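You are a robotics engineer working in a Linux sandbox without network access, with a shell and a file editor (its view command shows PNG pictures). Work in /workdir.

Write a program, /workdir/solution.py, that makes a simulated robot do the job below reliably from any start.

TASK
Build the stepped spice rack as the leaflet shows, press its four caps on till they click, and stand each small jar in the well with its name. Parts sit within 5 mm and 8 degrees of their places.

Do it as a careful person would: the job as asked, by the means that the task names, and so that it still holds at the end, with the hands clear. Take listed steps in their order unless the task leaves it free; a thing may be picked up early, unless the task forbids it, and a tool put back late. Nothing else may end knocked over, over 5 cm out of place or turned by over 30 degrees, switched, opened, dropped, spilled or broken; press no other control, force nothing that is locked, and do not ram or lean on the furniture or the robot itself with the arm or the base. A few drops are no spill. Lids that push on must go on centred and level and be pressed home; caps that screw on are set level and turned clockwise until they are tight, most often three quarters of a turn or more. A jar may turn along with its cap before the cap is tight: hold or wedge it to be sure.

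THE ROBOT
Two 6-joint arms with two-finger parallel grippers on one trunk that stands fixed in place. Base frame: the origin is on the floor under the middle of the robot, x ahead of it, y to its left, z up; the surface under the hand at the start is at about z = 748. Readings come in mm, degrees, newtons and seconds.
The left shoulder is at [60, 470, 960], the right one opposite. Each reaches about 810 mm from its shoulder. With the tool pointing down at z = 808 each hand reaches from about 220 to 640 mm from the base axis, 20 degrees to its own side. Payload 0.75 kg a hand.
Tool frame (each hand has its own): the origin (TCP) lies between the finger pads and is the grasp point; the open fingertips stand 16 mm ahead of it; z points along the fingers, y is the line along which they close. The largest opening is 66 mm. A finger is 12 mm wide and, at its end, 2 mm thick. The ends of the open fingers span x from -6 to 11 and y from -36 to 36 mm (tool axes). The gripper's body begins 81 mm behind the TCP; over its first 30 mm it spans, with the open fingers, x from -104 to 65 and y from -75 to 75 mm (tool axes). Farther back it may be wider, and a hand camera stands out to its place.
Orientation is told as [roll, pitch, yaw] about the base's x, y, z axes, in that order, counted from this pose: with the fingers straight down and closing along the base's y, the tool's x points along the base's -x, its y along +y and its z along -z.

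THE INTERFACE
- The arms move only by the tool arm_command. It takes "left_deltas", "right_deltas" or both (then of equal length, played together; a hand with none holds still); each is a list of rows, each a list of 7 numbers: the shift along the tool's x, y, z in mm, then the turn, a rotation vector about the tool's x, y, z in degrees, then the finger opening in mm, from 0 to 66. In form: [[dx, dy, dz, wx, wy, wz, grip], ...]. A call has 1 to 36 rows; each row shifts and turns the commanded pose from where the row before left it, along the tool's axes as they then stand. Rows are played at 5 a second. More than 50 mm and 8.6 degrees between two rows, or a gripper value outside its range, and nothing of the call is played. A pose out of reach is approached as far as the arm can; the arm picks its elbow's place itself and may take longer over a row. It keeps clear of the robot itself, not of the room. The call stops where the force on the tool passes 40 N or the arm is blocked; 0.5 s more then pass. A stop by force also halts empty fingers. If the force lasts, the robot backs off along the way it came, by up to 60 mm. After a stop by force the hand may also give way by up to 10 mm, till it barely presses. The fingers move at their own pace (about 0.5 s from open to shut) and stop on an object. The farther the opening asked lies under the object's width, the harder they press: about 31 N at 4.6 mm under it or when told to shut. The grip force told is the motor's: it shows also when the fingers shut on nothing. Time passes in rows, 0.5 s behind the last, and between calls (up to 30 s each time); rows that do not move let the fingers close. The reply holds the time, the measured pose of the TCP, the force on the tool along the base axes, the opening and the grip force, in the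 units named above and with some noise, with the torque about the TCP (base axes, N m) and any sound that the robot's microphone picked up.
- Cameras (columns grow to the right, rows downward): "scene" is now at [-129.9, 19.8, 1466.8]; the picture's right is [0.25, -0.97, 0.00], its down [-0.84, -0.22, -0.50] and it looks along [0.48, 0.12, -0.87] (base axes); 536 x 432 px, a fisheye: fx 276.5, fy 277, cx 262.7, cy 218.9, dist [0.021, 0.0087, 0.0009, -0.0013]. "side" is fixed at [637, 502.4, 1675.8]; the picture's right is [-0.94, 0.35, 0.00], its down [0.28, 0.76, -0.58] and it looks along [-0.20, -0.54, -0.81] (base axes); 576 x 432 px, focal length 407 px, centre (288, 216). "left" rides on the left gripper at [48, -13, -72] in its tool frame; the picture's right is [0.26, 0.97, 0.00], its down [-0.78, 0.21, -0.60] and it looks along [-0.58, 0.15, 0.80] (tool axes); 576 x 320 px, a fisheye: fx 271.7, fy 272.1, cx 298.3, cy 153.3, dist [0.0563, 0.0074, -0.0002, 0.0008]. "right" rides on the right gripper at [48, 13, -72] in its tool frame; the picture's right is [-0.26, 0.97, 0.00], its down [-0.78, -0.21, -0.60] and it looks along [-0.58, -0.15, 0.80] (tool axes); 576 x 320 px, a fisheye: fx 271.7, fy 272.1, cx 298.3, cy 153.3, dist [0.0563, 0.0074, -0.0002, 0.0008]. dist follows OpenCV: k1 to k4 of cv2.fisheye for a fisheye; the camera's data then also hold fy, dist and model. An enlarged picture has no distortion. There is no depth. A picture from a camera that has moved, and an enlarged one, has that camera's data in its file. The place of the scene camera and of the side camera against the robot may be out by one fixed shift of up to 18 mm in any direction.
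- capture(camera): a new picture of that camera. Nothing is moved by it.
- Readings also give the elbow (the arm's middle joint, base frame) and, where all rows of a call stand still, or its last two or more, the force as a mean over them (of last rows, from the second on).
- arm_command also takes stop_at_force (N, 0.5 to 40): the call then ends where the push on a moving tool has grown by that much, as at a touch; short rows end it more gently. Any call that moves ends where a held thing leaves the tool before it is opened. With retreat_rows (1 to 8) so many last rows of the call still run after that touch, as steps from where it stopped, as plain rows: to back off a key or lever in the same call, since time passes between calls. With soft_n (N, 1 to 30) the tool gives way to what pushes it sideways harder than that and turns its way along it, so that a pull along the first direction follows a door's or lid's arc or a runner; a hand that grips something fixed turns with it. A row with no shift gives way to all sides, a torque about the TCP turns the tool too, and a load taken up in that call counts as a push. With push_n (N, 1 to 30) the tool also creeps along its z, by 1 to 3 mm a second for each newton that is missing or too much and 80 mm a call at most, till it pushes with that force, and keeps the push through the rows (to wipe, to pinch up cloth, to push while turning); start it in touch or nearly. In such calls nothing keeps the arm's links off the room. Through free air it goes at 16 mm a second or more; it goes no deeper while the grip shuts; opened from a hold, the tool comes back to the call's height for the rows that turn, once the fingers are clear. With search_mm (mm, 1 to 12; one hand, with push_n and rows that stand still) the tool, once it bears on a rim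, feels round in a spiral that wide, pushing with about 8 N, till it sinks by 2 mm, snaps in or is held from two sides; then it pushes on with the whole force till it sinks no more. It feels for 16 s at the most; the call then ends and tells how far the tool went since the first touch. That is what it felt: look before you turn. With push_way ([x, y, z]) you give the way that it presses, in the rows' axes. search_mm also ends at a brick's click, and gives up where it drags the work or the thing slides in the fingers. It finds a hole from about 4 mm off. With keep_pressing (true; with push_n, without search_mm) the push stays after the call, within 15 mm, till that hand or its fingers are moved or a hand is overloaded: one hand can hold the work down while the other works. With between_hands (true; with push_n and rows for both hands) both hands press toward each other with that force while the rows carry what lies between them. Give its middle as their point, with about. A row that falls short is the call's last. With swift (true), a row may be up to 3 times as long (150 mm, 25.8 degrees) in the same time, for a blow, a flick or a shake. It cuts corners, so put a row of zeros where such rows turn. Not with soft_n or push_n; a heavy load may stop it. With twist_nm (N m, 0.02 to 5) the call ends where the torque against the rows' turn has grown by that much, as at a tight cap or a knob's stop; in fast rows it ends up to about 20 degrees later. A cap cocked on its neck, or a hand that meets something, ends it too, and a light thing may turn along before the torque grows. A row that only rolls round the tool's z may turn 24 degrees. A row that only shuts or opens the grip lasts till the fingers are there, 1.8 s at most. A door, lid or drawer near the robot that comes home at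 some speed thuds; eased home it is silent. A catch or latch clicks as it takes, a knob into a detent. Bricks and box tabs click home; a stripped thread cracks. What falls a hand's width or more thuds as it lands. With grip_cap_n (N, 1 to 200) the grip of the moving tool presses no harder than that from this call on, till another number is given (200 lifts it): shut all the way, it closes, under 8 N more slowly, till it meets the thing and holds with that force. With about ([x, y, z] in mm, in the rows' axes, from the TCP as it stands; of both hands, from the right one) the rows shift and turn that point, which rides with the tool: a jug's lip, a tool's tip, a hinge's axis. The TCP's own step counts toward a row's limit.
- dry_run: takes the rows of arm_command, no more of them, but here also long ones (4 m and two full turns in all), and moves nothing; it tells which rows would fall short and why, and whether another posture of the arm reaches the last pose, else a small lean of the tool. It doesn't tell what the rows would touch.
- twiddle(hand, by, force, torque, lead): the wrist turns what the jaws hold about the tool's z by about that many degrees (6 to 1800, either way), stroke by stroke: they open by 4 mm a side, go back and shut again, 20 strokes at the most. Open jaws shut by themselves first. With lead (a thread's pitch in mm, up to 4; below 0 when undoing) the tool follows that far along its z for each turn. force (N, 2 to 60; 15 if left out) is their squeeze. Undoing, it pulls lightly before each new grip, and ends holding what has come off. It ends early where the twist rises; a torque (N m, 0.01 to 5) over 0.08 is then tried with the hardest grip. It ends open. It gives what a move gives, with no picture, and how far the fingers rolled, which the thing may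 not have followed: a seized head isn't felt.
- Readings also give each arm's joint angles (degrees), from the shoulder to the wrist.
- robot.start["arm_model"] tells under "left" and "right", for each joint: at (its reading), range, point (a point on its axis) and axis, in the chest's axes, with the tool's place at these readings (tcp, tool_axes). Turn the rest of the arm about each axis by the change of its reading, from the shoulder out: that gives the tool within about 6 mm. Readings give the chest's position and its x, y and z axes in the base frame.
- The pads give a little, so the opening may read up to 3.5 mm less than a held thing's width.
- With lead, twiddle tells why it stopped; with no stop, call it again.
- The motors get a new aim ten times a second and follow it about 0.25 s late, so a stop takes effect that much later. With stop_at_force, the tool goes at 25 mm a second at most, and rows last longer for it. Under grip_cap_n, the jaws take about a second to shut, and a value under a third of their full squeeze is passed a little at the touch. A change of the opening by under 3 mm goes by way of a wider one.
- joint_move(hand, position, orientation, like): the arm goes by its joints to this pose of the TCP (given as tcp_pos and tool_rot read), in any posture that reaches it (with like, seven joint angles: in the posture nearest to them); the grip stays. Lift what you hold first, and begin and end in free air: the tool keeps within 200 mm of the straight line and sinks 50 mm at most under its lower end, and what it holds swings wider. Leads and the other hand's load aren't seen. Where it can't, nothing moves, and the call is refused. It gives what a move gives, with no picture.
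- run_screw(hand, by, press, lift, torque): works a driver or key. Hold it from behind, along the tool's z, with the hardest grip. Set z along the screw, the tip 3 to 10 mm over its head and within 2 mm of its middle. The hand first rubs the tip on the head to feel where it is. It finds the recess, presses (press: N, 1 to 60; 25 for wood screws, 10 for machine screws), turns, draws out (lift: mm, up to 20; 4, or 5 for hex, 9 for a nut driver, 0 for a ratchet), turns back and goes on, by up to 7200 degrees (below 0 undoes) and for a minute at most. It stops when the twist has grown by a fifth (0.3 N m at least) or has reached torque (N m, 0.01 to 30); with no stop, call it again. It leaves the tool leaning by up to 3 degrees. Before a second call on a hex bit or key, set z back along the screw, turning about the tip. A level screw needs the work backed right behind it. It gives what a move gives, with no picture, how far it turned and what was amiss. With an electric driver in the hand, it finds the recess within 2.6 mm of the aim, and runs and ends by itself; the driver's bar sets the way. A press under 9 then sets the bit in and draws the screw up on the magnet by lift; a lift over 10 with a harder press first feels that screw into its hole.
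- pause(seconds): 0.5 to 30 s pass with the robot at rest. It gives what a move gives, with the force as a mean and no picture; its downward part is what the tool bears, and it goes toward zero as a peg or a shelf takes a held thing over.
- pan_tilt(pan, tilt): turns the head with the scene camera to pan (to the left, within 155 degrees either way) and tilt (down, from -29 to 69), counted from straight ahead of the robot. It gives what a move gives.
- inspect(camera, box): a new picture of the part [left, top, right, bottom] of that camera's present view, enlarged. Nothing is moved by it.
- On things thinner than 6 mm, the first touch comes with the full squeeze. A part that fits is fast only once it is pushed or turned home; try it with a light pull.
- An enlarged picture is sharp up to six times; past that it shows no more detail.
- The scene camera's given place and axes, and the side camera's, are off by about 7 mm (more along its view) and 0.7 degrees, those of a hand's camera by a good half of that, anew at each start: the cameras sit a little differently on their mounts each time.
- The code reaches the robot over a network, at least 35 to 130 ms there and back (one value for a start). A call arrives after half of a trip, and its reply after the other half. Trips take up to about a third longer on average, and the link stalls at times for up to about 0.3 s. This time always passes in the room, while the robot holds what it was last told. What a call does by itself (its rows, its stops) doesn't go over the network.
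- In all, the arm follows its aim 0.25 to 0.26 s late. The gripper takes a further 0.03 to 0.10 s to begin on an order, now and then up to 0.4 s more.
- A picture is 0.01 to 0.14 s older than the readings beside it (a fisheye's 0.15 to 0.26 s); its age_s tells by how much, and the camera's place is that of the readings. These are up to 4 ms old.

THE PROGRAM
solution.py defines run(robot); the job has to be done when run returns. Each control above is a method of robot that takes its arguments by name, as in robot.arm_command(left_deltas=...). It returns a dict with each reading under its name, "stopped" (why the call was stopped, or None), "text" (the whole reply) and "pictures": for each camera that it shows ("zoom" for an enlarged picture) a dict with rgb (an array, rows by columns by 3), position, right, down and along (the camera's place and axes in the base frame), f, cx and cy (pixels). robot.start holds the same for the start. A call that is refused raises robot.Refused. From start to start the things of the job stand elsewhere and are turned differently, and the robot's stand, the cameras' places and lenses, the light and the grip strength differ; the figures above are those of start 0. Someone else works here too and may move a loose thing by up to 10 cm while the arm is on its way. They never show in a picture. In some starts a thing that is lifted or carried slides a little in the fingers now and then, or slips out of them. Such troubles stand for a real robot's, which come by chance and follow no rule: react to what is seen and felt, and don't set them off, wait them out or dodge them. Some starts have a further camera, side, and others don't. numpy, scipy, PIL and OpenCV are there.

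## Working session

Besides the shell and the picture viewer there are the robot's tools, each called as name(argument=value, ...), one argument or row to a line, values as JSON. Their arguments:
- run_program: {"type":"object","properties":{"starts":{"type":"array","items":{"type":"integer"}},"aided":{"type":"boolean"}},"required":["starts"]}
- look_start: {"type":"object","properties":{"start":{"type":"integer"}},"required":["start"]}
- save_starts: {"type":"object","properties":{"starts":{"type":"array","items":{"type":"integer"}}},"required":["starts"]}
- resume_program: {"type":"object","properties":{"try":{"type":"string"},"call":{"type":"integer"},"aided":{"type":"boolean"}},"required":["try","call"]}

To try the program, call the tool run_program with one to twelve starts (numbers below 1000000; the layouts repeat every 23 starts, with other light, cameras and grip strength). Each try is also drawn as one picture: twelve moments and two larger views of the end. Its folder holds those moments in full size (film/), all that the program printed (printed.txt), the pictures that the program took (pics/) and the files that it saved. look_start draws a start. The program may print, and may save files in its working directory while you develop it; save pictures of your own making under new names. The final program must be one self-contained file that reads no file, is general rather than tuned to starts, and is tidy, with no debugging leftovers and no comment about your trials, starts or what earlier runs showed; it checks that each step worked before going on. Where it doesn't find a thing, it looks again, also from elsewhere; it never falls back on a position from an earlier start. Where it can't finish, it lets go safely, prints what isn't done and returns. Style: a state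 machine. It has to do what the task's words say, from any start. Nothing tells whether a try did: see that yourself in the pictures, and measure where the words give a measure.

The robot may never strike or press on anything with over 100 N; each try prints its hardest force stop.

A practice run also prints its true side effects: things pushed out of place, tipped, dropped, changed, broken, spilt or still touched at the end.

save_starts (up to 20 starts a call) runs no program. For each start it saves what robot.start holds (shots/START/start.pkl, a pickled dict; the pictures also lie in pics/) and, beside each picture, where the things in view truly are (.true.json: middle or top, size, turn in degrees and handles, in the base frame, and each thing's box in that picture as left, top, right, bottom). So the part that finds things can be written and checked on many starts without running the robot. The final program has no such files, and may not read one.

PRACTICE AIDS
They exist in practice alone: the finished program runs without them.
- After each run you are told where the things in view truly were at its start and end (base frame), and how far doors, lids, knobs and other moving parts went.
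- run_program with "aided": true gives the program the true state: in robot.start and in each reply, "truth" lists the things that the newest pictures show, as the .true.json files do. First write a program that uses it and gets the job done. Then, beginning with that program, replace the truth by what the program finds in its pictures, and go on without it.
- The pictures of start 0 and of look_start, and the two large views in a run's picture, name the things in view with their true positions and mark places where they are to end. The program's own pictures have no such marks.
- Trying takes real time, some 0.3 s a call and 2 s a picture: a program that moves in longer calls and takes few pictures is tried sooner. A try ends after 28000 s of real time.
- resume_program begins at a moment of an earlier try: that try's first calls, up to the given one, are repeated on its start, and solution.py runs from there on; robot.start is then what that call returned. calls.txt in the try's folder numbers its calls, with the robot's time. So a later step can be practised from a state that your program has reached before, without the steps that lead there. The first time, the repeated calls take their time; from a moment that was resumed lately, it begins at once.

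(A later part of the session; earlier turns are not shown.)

```bash
cd /workdir/dev/parts; cat p10_geometry.py p20_kinematics.py p30_shapes.py p35_kit.py
```

```text
import collections
import itertools
import math
import re
import time

import cv2
import numpy as np
from scipy.optimize import linear_sum_assignment
from scipy.spatial import ConvexHull
from scipy.spatial.transform import Rotation

# ----------------------------------------------------------------------------------------------
# Rigid poses (4 x 4 matrices, millimetres)
# ----------------------------------------------------------------------------------------------

UP = np.array([0.0, 0.0, 1.0])
FINGERS_DOWN = np.diag([-1.0, 1.0, -1.0])


LOGFILE = [None]  # DEV


RECORDS = []  # DEV


def record(kind, arm, before, q, aim):  # DEV
    import sys  # DEV
    RECORDS.append((kind, sys._getframe(2).f_code.co_name, arm.hand, before, q, arm.linkage.solve(aim), arm.q, arm.lead(q, np.zeros(6)), arm.linkage.weight(q), arm.held and arm.held.kind, arm.reply["time_s"]))  # DEV


def log(*words):  # DEV
    if LOGFILE[0]:  # DEV
        print(*words, file=LOGFILE[0], flush=True)  # DEV


def unit(v):
    v = np.asarray(v, float)
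    return v / np.maximum(np.linalg.norm(v, axis=-1, keepdims=True), 1e-12)


def length(v):
    return float(np.linalg.norm(v))


def wrap(degrees):
    return (degrees + 180.0) % 360.0 - 180.0


def rotation(vector):
    """Rotation matrix of a rotation vector in degrees."""
    return cv2.Rodrigues(np.radians(np.asarray(vector, float)))[0]


def rotation_vector(matrix):
    return np.degrees(Rotation.from_matrix(matrix).as_rotvec())


def pose(position=(0, 0, 0), axes=None):
    result = np.eye(4)
    result[:3, 3] = position
    if axes is not None:
        result[:3, :3] = axes
    return result


def flat_pose(x, y, z, yaw):
    return pose((x, y, z), rotation((0, 0, yaw)))


def inverse(frame):
    return pose(-frame[:3, :3].T @ frame[:3, 3], frame[:3, :3].T)


def place(frame, points):
    return np.asarray(points, float) @ frame[:3, :3].T + frame[:3, 3]


def shifted(frame, offset):
    return pose(frame[:3, 3] + offset, frame[:3, :3])


def nudged(frame, twist, centre=None):
    """The frame shifted by twist[:3] and turned by twist[3:] about a centre, in world axes."""
    centre = frame[:3, 3] if centre is None else centre
    turn = rotation(twist[3:])
    return pose(centre + twist[:3] + turn @ (frame[:3, 3] - centre), turn @ frame[:3, :3])


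def twist_between(start, end):
    """The twist for which nudged(start, twist) is end."""
    return np.r_[end[:3, 3] - start[:3, 3], rotation_vector(end[:3, :3] @ start[:3, :3].T)]


def yaw_of(frame):
    return math.degrees(math.atan2(frame[1, 0], frame[0, 0]))


def lean_of(frame):
    """Degrees between the frame's z axis and the vertical."""
    return math.degrees(math.acos(np.clip(frame[2, 2], -1.0, 1.0)))


def tool_axes(heading, tilt=0.0):
    """Fingers down, then tilted forward toward the heading; the hand camera trails behind."""
    return rotation((0, 0, heading)) @ rotation((0, -tilt, 0)) @ FINGERS_DOWN


# ----------------------------------------------------------------------------------------------
# Arm kinematics
# ----------------------------------------------------------------------------------------------

HANDS = ("left", "right")
UPPER_ARM = np.array([60.0, 0.0, 300.0])
FOREARM = 300.0
WRIST_TO_TCP = 200.0


def about_y(degrees):
    c, s = math.cos(math.radians(degrees)), math.sin(math.radians(degrees))
    return np.array([[c, 0.0, s], [0.0, 1.0, 0.0], [-s, 0.0, c]])


def about_z(degrees):
    c, s = math.cos(math.radians(degrees)), math.sin(math.radians(degrees))
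    return np.array([[c, -s, 0.0], [s, c, 0.0], [0.0, 0.0, 1.0]])


class Linkage:
    """One arm: waist, shoulder, elbow, forearm roll, wrist pitch and tool roll, in degrees."""

    def __init__(self, shoulder, mirrored):
        self.shoulder = np.asarray(shoulder, float)
        self.sign = -1.0 if mirrored else 1.0

    def chain(self, q):
        """Tool pose, a point on each joint's axis, and each axis."""
        s = self.sign
        waist = about_z(s * q[0])
        upper = waist @ about_y(q[1])
        fore = upper @ about_y(q[2])
        rolled = fore @ about_z(s * q[3])
        hand = rolled @ about_y(q[4])
        elbow = self.shoulder + upper @ UPPER_ARM
        wrist = elbow + FOREARM * fore[:, 2]
        tool = pose(wrist + WRIST_TO_TCP * hand[:, 2], hand @ about_z(s * q[5]))
        points = np.array([self.shoulder, self.shoulder, elbow, wrist, wrist, wrist])
        axes = np.array([s * UP, waist[:, 1], waist[:, 1], s * fore[:, 2], rolled[:, 1],
                         s * hand[:, 2]])
        return tool, points, axes

    def forward(self, q):
        return self.chain(q)[0]

    def elbow(self, q):
        """The elbow's position for many postures at once."""
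        azimuth = np.radians(self.sign * q[:, 0])
        slope = np.radians(q[:, 1]) + math.atan2(UPPER_ARM[0], UPPER_ARM[2])
        return self.shoulder + length(UPPER_ARM) * np.c_[
            np.sin(slope) * np.cos(azimuth), np.sin(slope) * np.sin(azimuth), np.cos(slope)]

    def jacobian(self, q, point=None):
        """Twist (mm, degrees) of a point that rides with the tool, for one degree of each joint."""
        tool, points, axes = self.chain(q)
        point = tool[:3, 3] if point is None else point
        return np.vstack([np.radians(np.cross(axes, point - points)).T, axes.T])

    def weight(self, q):
        """Torque of the arm's own weight on each joint, in N m."""
        tool, points, axes = self.chain(q)
        centres = ((points[1] + points[2]) / 2, 0.45 * points[2] + 0.55 * points[3],
                   place(tool, (-10.0, 0.0, -120.0)))
        torque = np.zeros(6)
        for centre, newtons, joints in zip(centres, (7.8, 6.9, 8.8), (2, 3, 6)):
            lever = (centre - points[:joints]) / 1000.0
            torque[:joints] += newtons * (lever[:, 0] * axes[:joints, 1]
                                          - lever[:, 1] * axes[:joints, 0])
        return torque

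    def solve(self, tool):
        """Joint angles of the elbow-up posture for one pose or many; NaN where out of reach."""
        reach = tool[..., :3, 3] - WRIST_TO_TCP * tool[..., :3, 2] - self.shoulder
        span, upper = np.linalg.norm(reach, axis=-1), length(UPPER_ARM)
        span = np.where((span > 60.0) & (span < upper + FOREARM), span, np.nan)
        azimuth = np.arctan2(reach[..., 1], reach[..., 0])
        slope = np.arctan2(np.hypot(reach[..., 0], reach[..., 1]), reach[..., 2])
        bend = np.arccos((span**2 - upper**2 - FOREARM**2) / (2 * upper * FOREARM))
        rise = np.arccos((span**2 + upper**2 - FOREARM**2) / (2 * span * upper))
        crook, dip = math.atan2(UPPER_ARM[0], UPPER_ARM[2]), slope - rise + bend
        out = np.stack([np.cos(azimuth), np.sin(azimuth), 0.0 * azimuth], axis=-1)
        sine, cosine = np.sin(dip)[..., None], np.cos(dip)[..., None]
        forearm = np.stack([cosine * out - sine * UP, np.cross(UP, out), sine * out + cosine * UP],
                           axis=-2)
        wrist = forearm @ tool[..., :3, :3]
        pitch = np.arccos(np.clip(wrist[..., 2, 2], -1.0, 1.0))
        twist = np.arctan2(wrist[..., 1, 2], wrist[..., 0, 2])
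        roll = np.arctan2(wrist[..., 2, 1], -wrist[..., 2, 0])
        s = self.sign
        return np.degrees(np.stack([s * azimuth, slope - rise - crook, bend + crook, s * twist,
                                    pitch, s * roll], axis=-1))


# ----------------------------------------------------------------------------------------------
# Shapes: convex solids (for sight lines and clearance) and the outlines that a camera sees
# ----------------------------------------------------------------------------------------------

class Shape:
    """A body made of boxes, convex hulls and solids of revolution about z, in its own frame."""

    def __init__(self):
        self.boxes, self.drums, self.hulls = [], [], []
        self.lines, self.rings, self.turned = [], [], []

    def box(self, low, high, outlined=True):
        low, high = np.array(low, float), np.array(high, float)
        self.boxes.append((low, high))
        if outlined:
            self.prism([(low[0], low[2]), (high[0], low[2]), (high[0], high[2]),
                        (low[0], high[2])], low[1], high[1])
        return self

    def prism(self, profile, near, far):
        """Outline of an (x, z) profile drawn out along y."""
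        for y in (near, far):
            self.loop([(x, y, z) for x, z in profile])
        self.lines += [(np.array([x, near, z]), np.array([x, far, z])) for x, z in profile]
        return self

    def line(self, *corners):
        corners = np.array(corners, float)
        self.lines += list(zip(corners, corners[1:]))
        return self

    def loop(self, corners):
        return self.line(*corners, corners[0])

    def drum(self, x, y, radius, bottom, top):
        self.drums.append((x, y, radius, bottom, top))
        return self

    def hull(self, points):
        self.hulls.append(np.unique(ConvexHull(points).equations.round(6), axis=0))
        return self

    def ring(self, x, y, z, radius):
        self.rings.append((np.array([x, y, z], float), radius))
        return self

    def lathe(self, x, y, profile):
        """Silhouette of a (radius, z) profile, given from the bottom up."""
        self.turned += [(np.array([x, y, 0.0]), a, b) for a, b in zip(profile, profile[1:])]
        return self

    def corners(self):
        """For each box and drum, points whose hull it is."""
        angle = np.arange(12) * math.pi / 6
        circle = np.c_[np.cos(angle), np.sin(angle), np.zeros(12)]
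        found = [np.array(list(itertools.product(*zip(low, high)))) for low, high in self.boxes]
        return found + [np.vstack([radius * circle + (x, y, z) for z in ends])
                        for x, y, radius, *ends in self.drums]

    def bounds(self):
        lows = [low for low, _ in self.boxes] + [(x - r, y - r, z) for x, y, r, z, _ in self.drums]
        highs = [top for _, top in self.boxes] + [(x + r, y + r, z) for x, y, r, _, z in self.drums]
        return np.min(lows, axis=0), np.max(highs, axis=0)

    @property
    def middle(self):
        return np.mean(self.bounds(), axis=0)

    def outline(self, eye, focal, pitch):
        """Points about pitch pixels apart on all edges, and half the edge piece at each."""
        lines = list(self.lines)
        for centre, (r0, z0), (r1, z1) in self.turned:
            seen = eye - centre
            distance = math.hypot(seen[0], seen[1])
            facing = (r0 + (seen[2] - z0) * (r1 - r0) / (z1 - z0)) / max(distance, 1e-6)
            if abs(facing) < 1.0:
                for side in (-1.0, 1.0):
                    angle = math.atan2(seen[1], seen[0]) + side * math.acos(facing)
                    out = np.array([math.cos(angle), math.sin(angle), 0.0])
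                    lines.append((centre + r0 * out + z0 * UP, centre + r1 * out + z1 * UP))
        points, halves = [np.zeros((0, 3))], [np.zeros((0, 3))]
        if lines:
            starts, ends = np.array(lines).transpose(1, 0, 2)
            away = np.linalg.norm(np.linspace(starts, ends, 3) - eye, axis=2).mean(axis=0)
            pixels = np.linalg.norm(ends - starts, axis=1) * focal / away
            counts = np.clip(np.rint(pixels / pitch), 1, 60).astype(int)
            pieces = np.repeat((ends - starts) / counts[:, None], counts, axis=0)
            number = np.arange(len(pieces)) - np.repeat(np.cumsum(counts) - counts, counts)
            points.append(np.repeat(starts, counts, axis=0) + (number[:, None] + 0.5) * pieces)
            halves.append(0.38 * pieces)
        for centre, radius in self.rings:
            pixels = radius * focal / length(centre - eye)
            count = int(np.clip(2 * math.pi * pixels / pitch, 10 + 6 * (pixels > 16.0), 48))
            angle = np.arange(count) * 2 * math.pi / count
            out = np.c_[np.cos(angle), np.sin(angle), np.zeros(count)]
            half = radius * min(2.4 / count, math.sqrt(0.5 / pixels))
            points.append(centre + radius * out)
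            halves.append(out[:, (1, 0, 2)] * (-half, half, 0.0))
        return np.vstack(points), np.vstack(halves)

    def blocks(self, eye, points, margin):
        """Whether the solids, grown by margin, cut each sight line from the eye to a point."""
        ray = points - eye
        ray = np.where(np.abs(ray) < 1e-9, 1e-9, ray)
        hit = np.zeros(len(points), bool)
        for low, high in self.boxes:
            t0, t1 = (low - margin - eye) / ray, (high + margin - eye) / ray
            enter, leave = np.minimum(t0, t1).max(axis=1), np.maximum(t0, t1).min(axis=1)
            hit |= (enter < leave) & (enter < 1.0) & (leave > 0.0)
        for faces in self.hulls:
            rate = ray @ faces[:, :3].T + 1e-12
            t = (margin - faces[:, :3] @ eye - faces[:, 3]) / rate
            enter = np.where(rate < 0.0, t, -np.inf).max(axis=1)
            leave = np.where(rate > 0.0, t, np.inf).min(axis=1)
            hit |= (enter < leave) & (enter < 1.0) & (leave > 0.0)
        for x, y, radius, bottom, top in self.drums:
            offset = eye[:2] - (x, y)
            a, b = (ray[:, :2] ** 2).sum(axis=1), ray[:, :2] @ offset
            root = b * b - a * (offset @ offset - (radius + margin) ** 2)
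            width = np.sqrt(np.maximum(root, 0.0))
            t0, t1 = (bottom - margin - eye[2]) / ray[:, 2], (top + margin - eye[2]) / ray[:, 2]
            enter = np.maximum((-b - width) / a, np.minimum(t0, t1))
            leave = np.minimum((-b + width) / a, np.maximum(t0, t1))
            hit |= (root > 0.0) & (enter < leave) & (enter < 1.0) & (leave > 0.0)
        return hit

    def distance(self, points):
        """Signed distance from each point to the solids."""
        nearest = np.full(len(points), np.inf)
        gaps = [np.maximum(low - points, points - high) for low, high in self.boxes]
        gaps += [np.c_[np.hypot(points[:, 0] - x, points[:, 1] - y) - radius,
                       np.maximum(bottom - points[:, 2], points[:, 2] - top)]
                 for x, y, radius, bottom, top in self.drums]
        for gap in gaps:
            outside = np.sqrt((np.maximum(gap, 0.0) ** 2).sum(axis=1))
            nearest = np.minimum(nearest, outside + np.minimum(gap.max(axis=1), 0.0))
        return nearest


class Body:
    """A shape at a pose."""

    def __init__(self, shape, frame, name=""):
        self.shape, self.frame, self.name = shape, frame, name

    @property
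    def position(self):
        return self.frame[:3, 3]


# ----------------------------------------------------------------------------------------------
# The kit. Each part's origin is the middle of its underside. In the finished rack x runs from
# the front to the back and y to the left.
# ----------------------------------------------------------------------------------------------

TABLE_TOP, BOARD_TOP = 748.0, 760.0
BOARD_HALF = np.array([169.7, 429.5])
HOLDERS = ((-105.0, 90.0), (-105.0, -90.0))
PLINTH_HEIGHT, GROOVE_DEPTH = 20.0, 12.0
SIDE_Y = 145.0
LOW_PEG, HIGH_PEG = (-42.4, 30.0), (21.0, 78.0)
PEG_HEIGHT = 24.0
SHELF_THICKNESS, WELL_DEPTH, WELL_PITCH = 14.0, 7.0, 51.0
RAIL_SEAT = (63.5, 105.0)
JAR_RADIUS, JAR_HEIGHT = 20.0, 70.0
CAP_RADIUS, CAP_HEIGHT = 9.0, 18.0
WEIGHTS = {"side": 0.7, "shelf": 1.3, "rail": 0.3, "jar": 0.7, "cap": 0.0}


def plinth_shape():
    shape = Shape().box((-88, -162, 0), (88, 162, PLINTH_HEIGHT))
    for y in (SIDE_Y, -SIDE_Y):
        shape.loop([(x, y + across, PLINTH_HEIGHT) for x, across in
                    ((-75.6, -5.5), (75.6, -5.5), (75.6, 5.5), (-75.6, 5.5))])
    return shape


def side_shape():
    low, high = LOW_PEG[1], HIGH_PEG[1]
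    shape = Shape().prism([(-75, 0), (75, 0), (75, 125), (69, 125), (69, 115), (58, 115), (58, 125),
                           (52, 125), (52, high), (-10, high), (-10, low), (-75, low)], -5, 5)
    for front, back, top in ((-75, 75, low), (-10, 75, high), (52, 75, 115), (52, 58, 125),
                             (69, 75, 125)):
        shape.box((front, -5, 0), (back, 5, top), outlined=False)
    for x, z in (LOW_PEG, HIGH_PEG):
        shape.drum(x, 0, 4.0, z, z + PEG_HEIGHT - 0.5).ring(x, 0, z + PEG_HEIGHT - 0.2, 3.5)
        shape.lathe(x, 0, [(4.0, z), (4.0, z + PEG_HEIGHT - 1.0)])
    return shape


def shelf_shape():
    shape = Shape().box((-28, -156, 0), (28, 156, SHELF_THICKNESS))
    for well in range(-2, 3):
        shape.ring(0, well * WELL_PITCH, SHELF_THICKNESS, 21.0)
    for y in (SIDE_Y, -SIDE_Y):
        shape.ring(0, y, SHELF_THICKNESS, 4.5)
    return shape


def rail_shape():
    inner, outer = SIDE_Y - 5.8, SIDE_Y + 5.8
    shape = Shape()
    for near, far, bottom in ((-158, 158, 10), (-inner, inner, 0), (outer, 158, 0),
                              (-158, -outer, 0)):
        shape.box((-5, near, bottom), (5, far, 20), outlined=False)
    half = [(inner, 0), (inner, 10), (outer, 10), (outer, 0), (158, 0), (158, 20)]
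    profile = half + [(-y, z) for y, z in reversed(half)]
    for x in (-5, 5):
        shape.loop([(x, y, z) for y, z in profile])
    shape.lines += [(np.array([-5.0, y, z]), np.array([5.0, y, z])) for y, z in profile]
    return shape


def jar_shape():
    glass, filling, lid = 18.6, 46.5, 55.5
    shape = Shape().drum(0, 0, glass, 0, lid).drum(0, 0, JAR_RADIUS, lid, JAR_HEIGHT)
    for z, radius in ((JAR_HEIGHT, JAR_RADIUS), (JAR_HEIGHT, 17.6), (lid, JAR_RADIUS),
                      (filling, glass), (1, glass)):
        shape.ring(0, 0, z, radius)
    shape.lathe(0, 0, [(glass, 2), (glass, filling)])
    return shape.lathe(0, 0, [(JAR_RADIUS, lid), (JAR_RADIUS, JAR_HEIGHT)])


def cap_shape():
    shoulder, crown = 13.5, 5.8
    shape = Shape().drum(0, 0, CAP_RADIUS, 0, shoulder).drum(0, 0, crown, 0, CAP_HEIGHT)
    shape.ring(0, 0, CAP_HEIGHT, crown).ring(0, 0, 0, CAP_RADIUS)
    return shape.lathe(0, 0, [(CAP_RADIUS, 0), (CAP_RADIUS, shoulder), (crown + 0.6, CAP_HEIGHT)])


def board_shape():
    """The work board, from the middle of its top, with the two holders for the sides."""
    shape = Shape().box((*-BOARD_HALF, TABLE_TOP - BOARD_TOP), (*BOARD_HALF, 0))
    for x, y in HOLDERS:
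        for near in (-16.0, 5.6):
            shape.box((x + near, y - 30, 0), (x + near + 10.4, y + 30, 13))
    return shape


def leaflet_shape():
    """The leaflet on its easel, from the middle of its lower edge."""
    half, depth, height = 212.0, 140.0, 275.0
    shape = Shape().line((0, -half, 3), (0, half, 3))
    for y in (half, -half):
        shape.line((0, y, 3), (depth / 3, y, height / 3 + 2))
    for step in np.arange(8) / 8:
        shape.box((depth * step + 2, -half, 0), (depth + 20, half, height * step + 3), False)
    return shape


SHAPES = {"plinth": plinth_shape(), "side": side_shape(), "shelf": shelf_shape(),
          "rail": rail_shape(), "jar": jar_shape(), "cap": cap_shape(), "board": board_shape(),
          "leaflet": leaflet_shape()}


class Part(Body):
    """A thing of the job. Once it is mounted, seated is its pose in the plinth's frame."""

    def __init__(self, kind, frame, name="", shape=None):
        super().__init__(shape or SHAPES[kind], frame, name or kind)
        self.kind = kind
        self.seated = None

    @property
    def mounted(self):
        return self.seated is not None

    @property
    def round(self):
        return self.kind in ("jar", "cap")

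    @property
    def middle(self):
        return place(self.frame, self.shape.middle)

    @property
    def upright(self):
        return lean_of(self.frame) < 30.0

    def overlaps(self, other):
        """Whether the two reach well into each other."""
        low, high = self.shape.bounds()
        points = np.vstack([box_points(low + 4.0, high - 4.0, 5.0), self.shape.middle])
        points = place(inverse(other.frame) @ self.frame, points[self.shape.distance(points) < -3.0])
        return other.kind != "board" and bool((other.shape.distance(points) < -1.0).any())

    def doubt(self, shift, turn, frame=None):
        """The spread of the pose, about a frame or else in world axes about the part's middle."""
        frame = pose(self.middle) if frame is None else frame
        scatter = own_spread(frame, shift, turn)
        if self.round:
            scatter[3:] -= np.outer(self.frame[:3, 2], self.frame[:3, 2]) @ scatter[3:]
        return [self], np.where(np.abs(scatter) > 1e-6, scatter, 0.0), frame[:3, 3]
```

```bash
cd /workdir/dev/parts; cat p40_fitting.py p45_gripper.py p80_seats.py
```

```text
# ----------------------------------------------------------------------------------------------
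# Pictures, and the fitting of known outlines to the edges in them
# ----------------------------------------------------------------------------------------------

class View:
    """One picture with its lens; frame is the camera's pose (x right, y down, z ahead)."""

    def __init__(self, picture, frame=None):
        self.rgb = np.ascontiguousarray(picture["rgb"][:, :, :3])
        self.height, self.width = self.rgb.shape[:2]
        self.focal = np.array([picture["f"], picture.get("fy", picture["f"])], float)
        self.centre = np.array([picture["cx"], picture["cy"]], float)
        self.fisheye = picture["dist"] if picture.get("model") == "fisheye" else None
        if self.fisheye is None:
            self.centre -= 0.5
        axes = np.array([picture["right"], picture["down"], picture["along"]], float).T
        left, _, right = np.linalg.svd(axes)
        self.told = pose(picture["position"], left @ right)
        self.frame = self.told if frame is None else frame
        self.tone = cv2.GaussianBlur(self.rgb.astype(np.float32) + 24.0, (0, 0), 0.7)
        self.screens = []

    @property
    def position(self):
        return self.frame[:3, 3]

    def project(self, points):
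        local = (np.asarray(points, float) - self.position) @ self.frame[:3, :3]
        if self.fisheye is None:
            flat = local[..., :2] / np.maximum(local[..., 2:], 1e-3)
        else:
            radius = np.maximum(np.linalg.norm(local[..., :2], axis=-1, keepdims=True), 1e-9)
            angle = np.arctan2(radius, local[..., 2:])
            bent = angle * np.polyval([*self.fisheye[::-1], 1.0], angle**2)
            flat = local[..., :2] * bent / radius
        return flat * self.focal + self.centre

    def rays(self, pixels):
        """World directions through pixels of an enlarged picture."""
        flat = (np.asarray(pixels, float) - self.centre) / self.focal
        return unit(np.concatenate([flat, np.ones_like(flat[..., :1])], -1) @ self.frame[:3, :3].T)

    def on_level(self, pixels, z):
        rays = self.rays(pixels)
        return self.position + rays * (z - self.position[2]) / rays[..., 2:]

    def inside(self, pixels, border=3.0):
        return ((pixels[..., 0] > border) & (pixels[..., 0] < self.width - 1 - border)
                & (pixels[..., 1] > border) & (pixels[..., 1] < self.height - 1 - border))

    def sees(self, points, bodies, margin=-0.25):
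        """Which points are in the picture and hidden by no body."""
        seen = self.inside(self.project(points))
        for body, grown in [(b, margin) for b in bodies] + self.screens:
            if seen.any():
                into = inverse(body.frame)
                seen[seen] = ~body.shape.blocks(place(into, self.position),
                                                place(into, points[seen]), grown)
        return seen

    def sample(self, image, pixels):
        grid = np.asarray(pixels, np.float32)
        flat = grid.reshape(-1, grid.shape[-2], 2) if grid.ndim > 2 else grid[None]
        values = cv2.remap(image, flat, None, cv2.INTER_LINEAR, borderMode=cv2.BORDER_REPLICATE)
        return values.reshape(grid.shape[:-1] + image.shape[2:])


def spread(shift=0.0, turn=0.0):
    """Six standard deviations as a matrix that maps unit normal numbers to a twist."""
    return np.diag(np.r_[np.broadcast_to(shift, 3), np.broadcast_to(turn, 3)].astype(float))


def own_spread(frame, shift=0.0, turn=0.0):
    """As spread, along the frame's own axes."""
    return np.kron(np.eye(2), frame[:3, :3]) @ spread(shift, turn)


class Unknown:
    """One rigid displacement to be found, shared by some bodies or views."""

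    def __init__(self, members, scatter, centre=None):
        self.members = members if isinstance(members, list) else [members]
        self.scatter = scatter[:, np.abs(scatter).max(axis=0) > 0.0]
        self.centre = self.members[0].position.copy() if centre is None else np.array(centre)
        self.twist = np.zeros(6)
        self.covariance = self.scatter @ self.scatter.T


class Fit:
    """Moves bodies and cameras until the bodies' outlines lie on edges in the pictures."""

    PITCH = 14.0
    EDGE_CONTRAST = 0.03
    EDGE_NOISE = 0.6

    def __init__(self, views, bodies, unknowns, screens=()):
        self.views, self.bodies, self.unknowns = views, bodies, unknowns
        self.screens = list(bodies) + list(screens)
        self.origin = {m: m.frame for u in unknowns for m in u.members}
        stops = np.cumsum([0] + [u.scatter.shape[1] for u in unknowns])
        self.slots = [slice(a, b) for a, b in zip(stops, stops[1:])]
        self.state = np.zeros(stops[-1])
        self.covariance = np.eye(stops[-1])
        self.owner, self.matched = np.zeros(0, int), np.zeros(0, bool)
        self.random = np.random.default_rng(0)

    def apply(self, state):
        self.state = state
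        for member, frame in self.origin.items():
            member.frame = frame
        for unknown, slot in zip(self.unknowns, self.slots):
            unknown.twist = unknown.scatter @ state[slot]
            for member in unknown.members:
                member.frame = nudged(member.frame, unknown.twist, unknown.centre)

    def probes(self, view):
        """Visible outline pieces: pixel, half length, normal, slope by state, and body."""
        points, halves, owner = [], [], []
        for index, body in enumerate(self.bodies):
            eye = place(inverse(body.frame), view.position)
            local, half = body.shape.outline(eye, view.focal[0], self.PITCH)
            points.append(place(body.frame, local))
            halves.append(half @ body.frame[:3, :3].T)
            owner.append(np.full(len(local), index))
        points, halves, owner = np.vstack(points), np.vstack(halves), np.concatenate(owner)
        keep = view.inside(view.project(points))
        points, halves, owner = points[keep], halves[keep], owner[keep]
        ends = np.vstack([points - halves, points + halves])
        ends += 1.2 * unit(view.position - ends)
        keep = view.sees(ends, self.screens).reshape(2, -1).all(axis=0)
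        points, halves, owner = points[keep], halves[keep], owner[keep]
        pixels = view.project(points)
        along = view.project(points + halves) - pixels
        normal = unit(along[:, ::-1] * (1.0, -1.0))
        gain = np.stack([((view.project(points + step) - pixels) * normal).sum(axis=1) * 100.0
                         for step in np.eye(3) * 0.01], axis=1)
        slope = np.zeros((len(points), len(self.state)))
        for unknown, slot in zip(self.unknowns, self.slots):
            share = np.array([b in unknown.members for b in self.bodies], float)[owner]
            share -= view in unknown.members
            lever = np.radians(np.cross(points - unknown.centre - unknown.twist[:3], gain))
            slope[:, slot] = share[:, None] * (np.c_[gain, lever] @ unknown.scatter)
        keep = np.linalg.norm(along, axis=1) > 0.7
        return pixels[keep], along[keep], normal[keep], slope[keep], owner[keep]

    def measure(self, reach=None):
        """Edge strength across every visible piece of outline, up to reach pixels away."""
        found = [(view, *self.probes(view)) for view in self.views]
        slope = np.vstack([f[4] for f in found])
        self.owner = np.concatenate([f[5] for f in found])
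        self.matched = np.zeros(len(slope), bool)
        if len(slope) < 6:
            return None, None
        if reach is None:
            reach = int(np.clip(2.8 * np.percentile(np.linalg.norm(slope, axis=1), 85), 6, 110))
        across = np.arange(-reach - 1.0, reach + 2.0)[None, None, :, None]
        lengthwise = np.linspace(-1.0, 1.0, 7)[None, :, None, None]
        strengths = []
        for view, pixels, along, normal, _, _ in found:
            if len(pixels):
                grid = (pixels[:, None, None] + lengthwise * along[:, None, None]
                        + across * normal[:, None, None])
                profile = view.sample(view.tone, grid).mean(axis=1)
                window = np.ones((1, 7))
                level = np.sqrt(cv2.dilate(profile, window) * cv2.erode(profile, window))[:, 1:-1]
                step = np.sqrt((((profile[:, 2:] - profile[:, :-2]) / level / 2) ** 2).mean(axis=2))
                strengths.append(step * view.inside(grid[:, 3, 1:-1], 1.0))
        return slope, np.vstack(strengths)

    def peaks(self, strength):
        """Merit of each local maximum of edge strength (else zero) and its exact offset."""
        before, here, after = strength[:, :-2], strength[:, 1:-1], strength[:, 2:]
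        sharp = here - 0.7 * cv2.blur(strength, (9, 1))[:, 1:-1]
        merit = np.where((here >= before) & (here > after) & (sharp > 0.002),
                         sharp / (np.abs(sharp) + self.EDGE_CONTRAST / 3), 0.0)
        shift = 0.5 * (before - after) / np.minimum(before - 2 * here + after, -1e-9)
        middle = (merit.shape[1] - 1) // 2
        return merit, np.arange(-middle, middle + 1) + np.clip(shift, -0.5, 0.5)

    def search(self, starts):
        """Wide search: many trial displacements, each drawn onto ever nearer edges."""
        slope, strength = self.measure()
        if slope is None:
            return
        merit, offset = self.peaks(strength)
        rows, middle = np.arange(len(slope)), (merit.shape[1] - 1) // 2
        gap = np.arange(-middle, middle + 1)[:, None] - np.arange(-middle, middle + 1)
        trials = np.vstack([np.zeros((1, len(self.state))),
                            self.random.normal(0.0, 1.1, (starts, len(self.state))) - self.state])
        first = min(max(middle / 6.0, 1.5), 9.0)
        for width, survivors in zip(np.geomspace(first, 1.0, 5), (120, 60, 30, 12, 1)):
            bell = np.exp(-0.5 * (gap / width) ** 2)
            mass = merit**2 @ bell
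            pull = (merit**2 * offset) @ bell / np.maximum(mass, 1e-9)
            value = mass / (0.35 + mass)
            for refine in range(4):
                moved = trials @ slope.T
                at = np.clip(np.rint(moved).astype(int) + middle, 0, 2 * middle)
                weight = value[rows, at] * (np.abs(moved) <= middle)
                score = weight.sum(axis=1) - 0.5 * ((trials + self.state) ** 2).sum(axis=1)
                keep = np.argsort(-score)[:survivors if refine == 3 else 200]
                trials, moved, at, weight = trials[keep], moved[keep], at[keep], weight[keep]
                if refine < 3:
                    weight = weight / width**2
                    normal = np.einsum("tp,pi,pj->tij", weight, slope, slope, optimize=True)
                    push = (weight * (pull[rows, at] - moved)) @ slope - trials - self.state
                    normal += np.eye(len(self.state))
                    trials = trials + 1.5 * np.linalg.solve(normal, push[..., None])[..., 0]
        self.apply(self.state + trials[0])

    def polish(self, widths):
        """Weighted least squares on the nearest edges."""
        slope, strength = self.measure(6)
        if slope is None:
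            return
        merit, offset = self.peaks(strength)
        rows, change = np.arange(len(slope)), np.zeros(len(self.state))
        for width in widths:
            miss = offset - (slope @ change)[:, None]
            worth = merit * np.exp(-0.5 * (miss / width) ** 2)
            best = worth.argmax(axis=1)
            miss, weight = miss[rows, best], worth[rows, best] / self.EDGE_NOISE**2
            normal = (slope.T * weight) @ slope + np.eye(len(change))
            change += np.linalg.solve(normal, slope.T @ (weight * miss) - self.state - change)
        self.matched = (np.abs(miss) < 1.2) & (merit[rows, best] > 0.3)
        self.slope, self.covariance = slope, np.linalg.inv(normal)
        self.apply(self.state + change)

    def run(self, starts=1500, rounds=1):
        """Fits from the given poses, and again from poses picked by chance while the fit is poor."""
        best = None
        for number in range(rounds):
            if number:
                self.apply(self.random.normal(0.0, 0.8, len(self.state)))
            if starts:
                self.search(starts)
            self.polish((2.5, 2.0, 1.5, 1.2))
            if best is None or self.evidence() > best[0]:
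                best = self.evidence(), self.state
            if self.support()[0] > 0.72:
                break
        self.apply(best[1])
        self.polish((1.2, 1.0, 0.9))
        for unknown, slot in zip(self.unknowns, self.slots):
            unknown.covariance = unknown.scatter @ self.covariance[slot, slot] @ unknown.scatter.T
        return self

    def drop(self, unknown):
        """Takes one displacement back."""
        state = self.state.copy()
        state[self.slots[self.unknowns.index(unknown)]] = 0.0
        self.apply(state)

    def support(self, *members):
        """The share of the visible outline that lies on edges, and how many pieces do."""
        chosen = self.matched[np.array([body in members or not members
                                        for body in self.bodies])[self.owner]]
        return (float(chosen.mean()) if len(chosen) else 0.0), int(chosen.sum())

    def weakest(self, unknown):
        """The support among those pieces that tell most about the least supported displacement."""
        if not self.matched.any():
            return 0.0
        slope = self.slope[:, self.slots[self.unknowns.index(unknown)]]
        told, borne = slope.T @ slope, slope[self.matched].T @ slope[self.matched]
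        prior = np.eye(len(told))
        return float(np.linalg.eigvals(np.linalg.solve(told + prior, borne + prior)).real.min())

    def bears_out(self, unknown):
        share, count = self.support(*unknown.members)
        return share > 0.5 and count >= 6 and self.weakest(unknown) > 0.2

    def evidence(self):
        """Ranks rival fits of the same pictures."""
        return self.matched.sum() - 0.5 * len(self.matched) - 0.2 * self.state @ self.state


# ----------------------------------------------------------------------------------------------
# The gripper's form, in tool axes
# ----------------------------------------------------------------------------------------------

FULL_OPENING = 66.0
FINGERTIP = np.array([4.5, 0.0, 16.5])
LINK_RADIUS = 45.0
FINGER_SECTIONS = np.array([  # depth behind the tip, x from, x to, y from, y to
    (0.0, -1.0, 10.5, 0.0, 2.0), (16.0, -6.5, 13.0, 0.0, 8.2), (45.0, -17.0, 18.0, 0.0, 20.0),
    (64.0, -25.0, 30.0, 0.0, 27.0), (92.0, -25.0, 30.0, 0.0, 27.0)])
HAND_BOXES = (((-36, -75, -112), (30, 75, -77)), ((28, -32, -100), (66, 32, -67)),
              ((-114, -25, -140), (-60, 25, -86)), ((-62, -25, -130), (-30, 25, -90)),
              ((-40, -40, -240), (40, 40, -112)))


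def finger_points(opening, depths, across=2):
    """Points around both fingers at these depths behind the tips: (finger, depth, point, xyz)."""
    depths = np.asarray(depths, float)
    x0, x1, y0, y1 = (np.interp(depths, FINGER_SECTIONS[:, 0], column)
                      for column in FINGER_SECTIONS.T[1:])
    points = np.array([[np.c_[x, side * (opening / 2 + y), FINGERTIP[2] - depths]
                        for x in np.linspace(x0, x1, across) for y in (y0, y1)]
                       for side in (1, -1)])
    return points.transpose(0, 2, 1, 3)


def box_points(low, high, pitch):
    """Points about pitch apart on the faces of a box."""
    ticks = [np.linspace(a, b, math.ceil((b - a) / pitch) + 1) for a, b in zip(low, high)]
    grid = np.stack(np.meshgrid(*ticks), axis=-1).reshape(-1, 3)
    return grid[((grid == low) | (grid == high)).any(axis=1)]


def gripper_shape(opening, boxes):
    shape = Shape()
    for finger in finger_points(opening, FINGER_SECTIONS[:, 0]):
        for near, far in zip(finger, finger[1:]):
            shape.hull(np.vstack([near, far]))
    for low, high in boxes:
        shape.box(low, high, outlined=False)
    return shape


# ----------------------------------------------------------------------------------------------
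# The leaflet's steps, and the motions by which a part is worked into its place
# ----------------------------------------------------------------------------------------------

FEET = {"side": ((75, 0, 0), (-75, 0, 0)), "shelf": ((0, SIDE_Y, 0), (0, -SIDE_Y, 0)),
        "rail": ((0, SIDE_Y, 0), (0, -SIDE_Y, 0)), "jar": ((0, 0, 0),), "cap": ((0, 0, 0),)}
ENTRY = {"side": GROOVE_DEPTH, "shelf": PEG_HEIGHT, "rail": 20.0, "jar": WELL_DEPTH,
         "cap": PEG_HEIGHT - SHELF_THICKNESS}
TRIED_AT = {"side": 5.5, "shelf": 17.0, "rail": 4.0, "jar": 0.0, "cap": 0.0}
CARRIER = {"side": "plinth", "shelf": "side", "rail": "side", "cap": "side", "jar": "shelf"}


class Seat:
    """A part's place in the plinth's frame; its feet are the points at which it goes in."""

    def __init__(self, kind, name, position, words):
        self.kind, self.name, self.words = kind, name, words
        self.frame = pose(position)
        self.feet = place(self.frame, FEET[kind])
        self.part = None


def leaflet_seats():
    """All places, in the order in which the leaflet has them filled."""
    floor = PLINTH_HEIGHT - GROOVE_DEPTH
    ends = {"left": SIDE_Y, "right": -SIDE_Y}
    tiers = {"light shelf": LOW_PEG, "dark shelf": HIGH_PEG}
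    seats = [Seat("side", "side", (0, y, floor), f"{end} side") for end, y in ends.items()]
    seats += [Seat("shelf", name, (x, 0, floor + z), name) for name, (x, z) in tiers.items()]
    seats += [Seat("cap", "cap", (x, y, floor + z + SHELF_THICKNESS), f"{end} cap of the {name}")
              for name, (x, z) in tiers.items() for end, y in ends.items()]
    seats.append(Seat("rail", "rail", (RAIL_SEAT[0], 0, floor + RAIL_SEAT[1]), "rail"))
    for name, (x, z) in reversed(tiers.items()):
        height = floor + z + SHELF_THICKNESS - WELL_DEPTH
        seats += [Seat("jar", spice, (x, (well - 2) * WELL_PITCH, height), f"{spice} jar")
                  for well, spice in enumerate(reversed(WELLS[name]))]
    return seats


class Socket:
    """A seat as it stands now: it follows the measured poses of the parts that carry it."""

    def __init__(self, seat, rack, spin):
        self.seat, self.rack, self.spin = seat, rack, spin
        self.plinth = rack[0]
        self.entry = ENTRY[seat.kind]
        self.carriers = [min((part for part in rack if part.kind == CARRIER[seat.kind]),
                             key=lambda part: part.shape.distance(place(inverse(part.seated),
                                                                        [foot]))[0])
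                         for foot in seat.feet]

    def anchors(self):
        """How far each opening is from where the plinth alone would have it."""
        into = inverse(self.plinth.frame)
        return np.array([place(into @ part.frame @ inverse(part.seated), mouth) - mouth
                         for part, mouth in zip(self.carriers, self.seat.feet + self.entry * UP)])

    def frame(self, offsets):
        """The part's pose with each foot moved from its place by an offset in the rack's axes."""
        offsets = self.anchors() + offsets
        span = self.seat.feet[0] - self.seat.feet[-1]
        turn = np.degrees(np.cross(span, offsets[0] - offsets[-1]) / max(span @ span, 1.0))
        return (self.plinth.frame @ nudged(self.seat.frame, np.r_[offsets.mean(axis=0), turn])
                @ self.spin)

    def over(self, heights):
        return self.frame(np.multiply.outer(heights, UP))

    def miss(self, frame):
        """The offset of each foot of a part at this pose."""
        feet = place(inverse(self.plinth.frame) @ frame @ inverse(self.spin), FEET[self.seat.kind])
        return feet - self.seat.feet - self.anchors()

    def doubts(self):
        """Sets the mounted parts back to their seats, and tells how they may have shifted."""
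        for part in self.rack:
            part.frame = self.plinth.frame @ part.seated
        frame = self.plinth.frame
        return [(self.rack, own_spread(frame, (1.5, 1.5, 0.0), (0.0, 0.0, 0.4)), frame[:3, 3])] + [
            part.doubt((0.5, 0.4, 0.0), (0.6 * (part.kind == "side"), 0.0, 0.15), part.frame)
            for part in dict.fromkeys(self.carriers) if part is not self.plinth]

    def rivals(self):
        """The poses in which each foot has either gone in or stayed on top."""
        return [self.over(heights) for heights in
                itertools.product((TRIED_AT[self.seat.kind], self.entry), repeat=len(self.seat.feet))]

    def hover(self, first):
        """The feet's heights just before the first one touches."""
        return self.entry + 2.5 + 4.0 * (np.arange(len(self.seat.feet)) != first)

    def way_in(self, first):
        """Offsets of the feet, a row each: each foot in turn feels for its opening and sinks."""
        kind, count = self.seat.kind, len(self.seat.feet)
        along = unit(self.seat.feet[0] - self.seat.feet[-1]) if count > 1 else np.array([0, 1, 0])
        across = np.cross(UP, along)
        leading = (np.arange(count) == first)[:, None]
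        rows = [np.multiply.outer(self.hover(first), UP)]

        def sink(heights, steps):
            rows.extend(np.linspace(rows[-1], np.multiply.outer(heights, UP), steps + 1)[1:])

        def sweep(way):
            rows.extend([rows[-1] + share * way for share in (0.5, 1, 0.3, -0.3, -1, -0.5, 0)])

        sink(self.hover(first) - 4.5, 3)
        if kind != "cap":
            sweep(1.8 * across * leading)
        if kind in ("side", "rail", "jar"):
            sweep(1.8 * along)
        if count > 1:
            sink(self.entry - np.where(leading[:, 0], 5.0, 2.0), 3)
            sweep(2.5 * across * ~leading)
        if kind == "rail":
            sink(np.full(count, 8.0), 3)
            sweep(1.8 * across)
            sweep(1.8 * along)
        sink(np.full(count, TRIED_AT[kind]), 3)
        return rows[1:]
```

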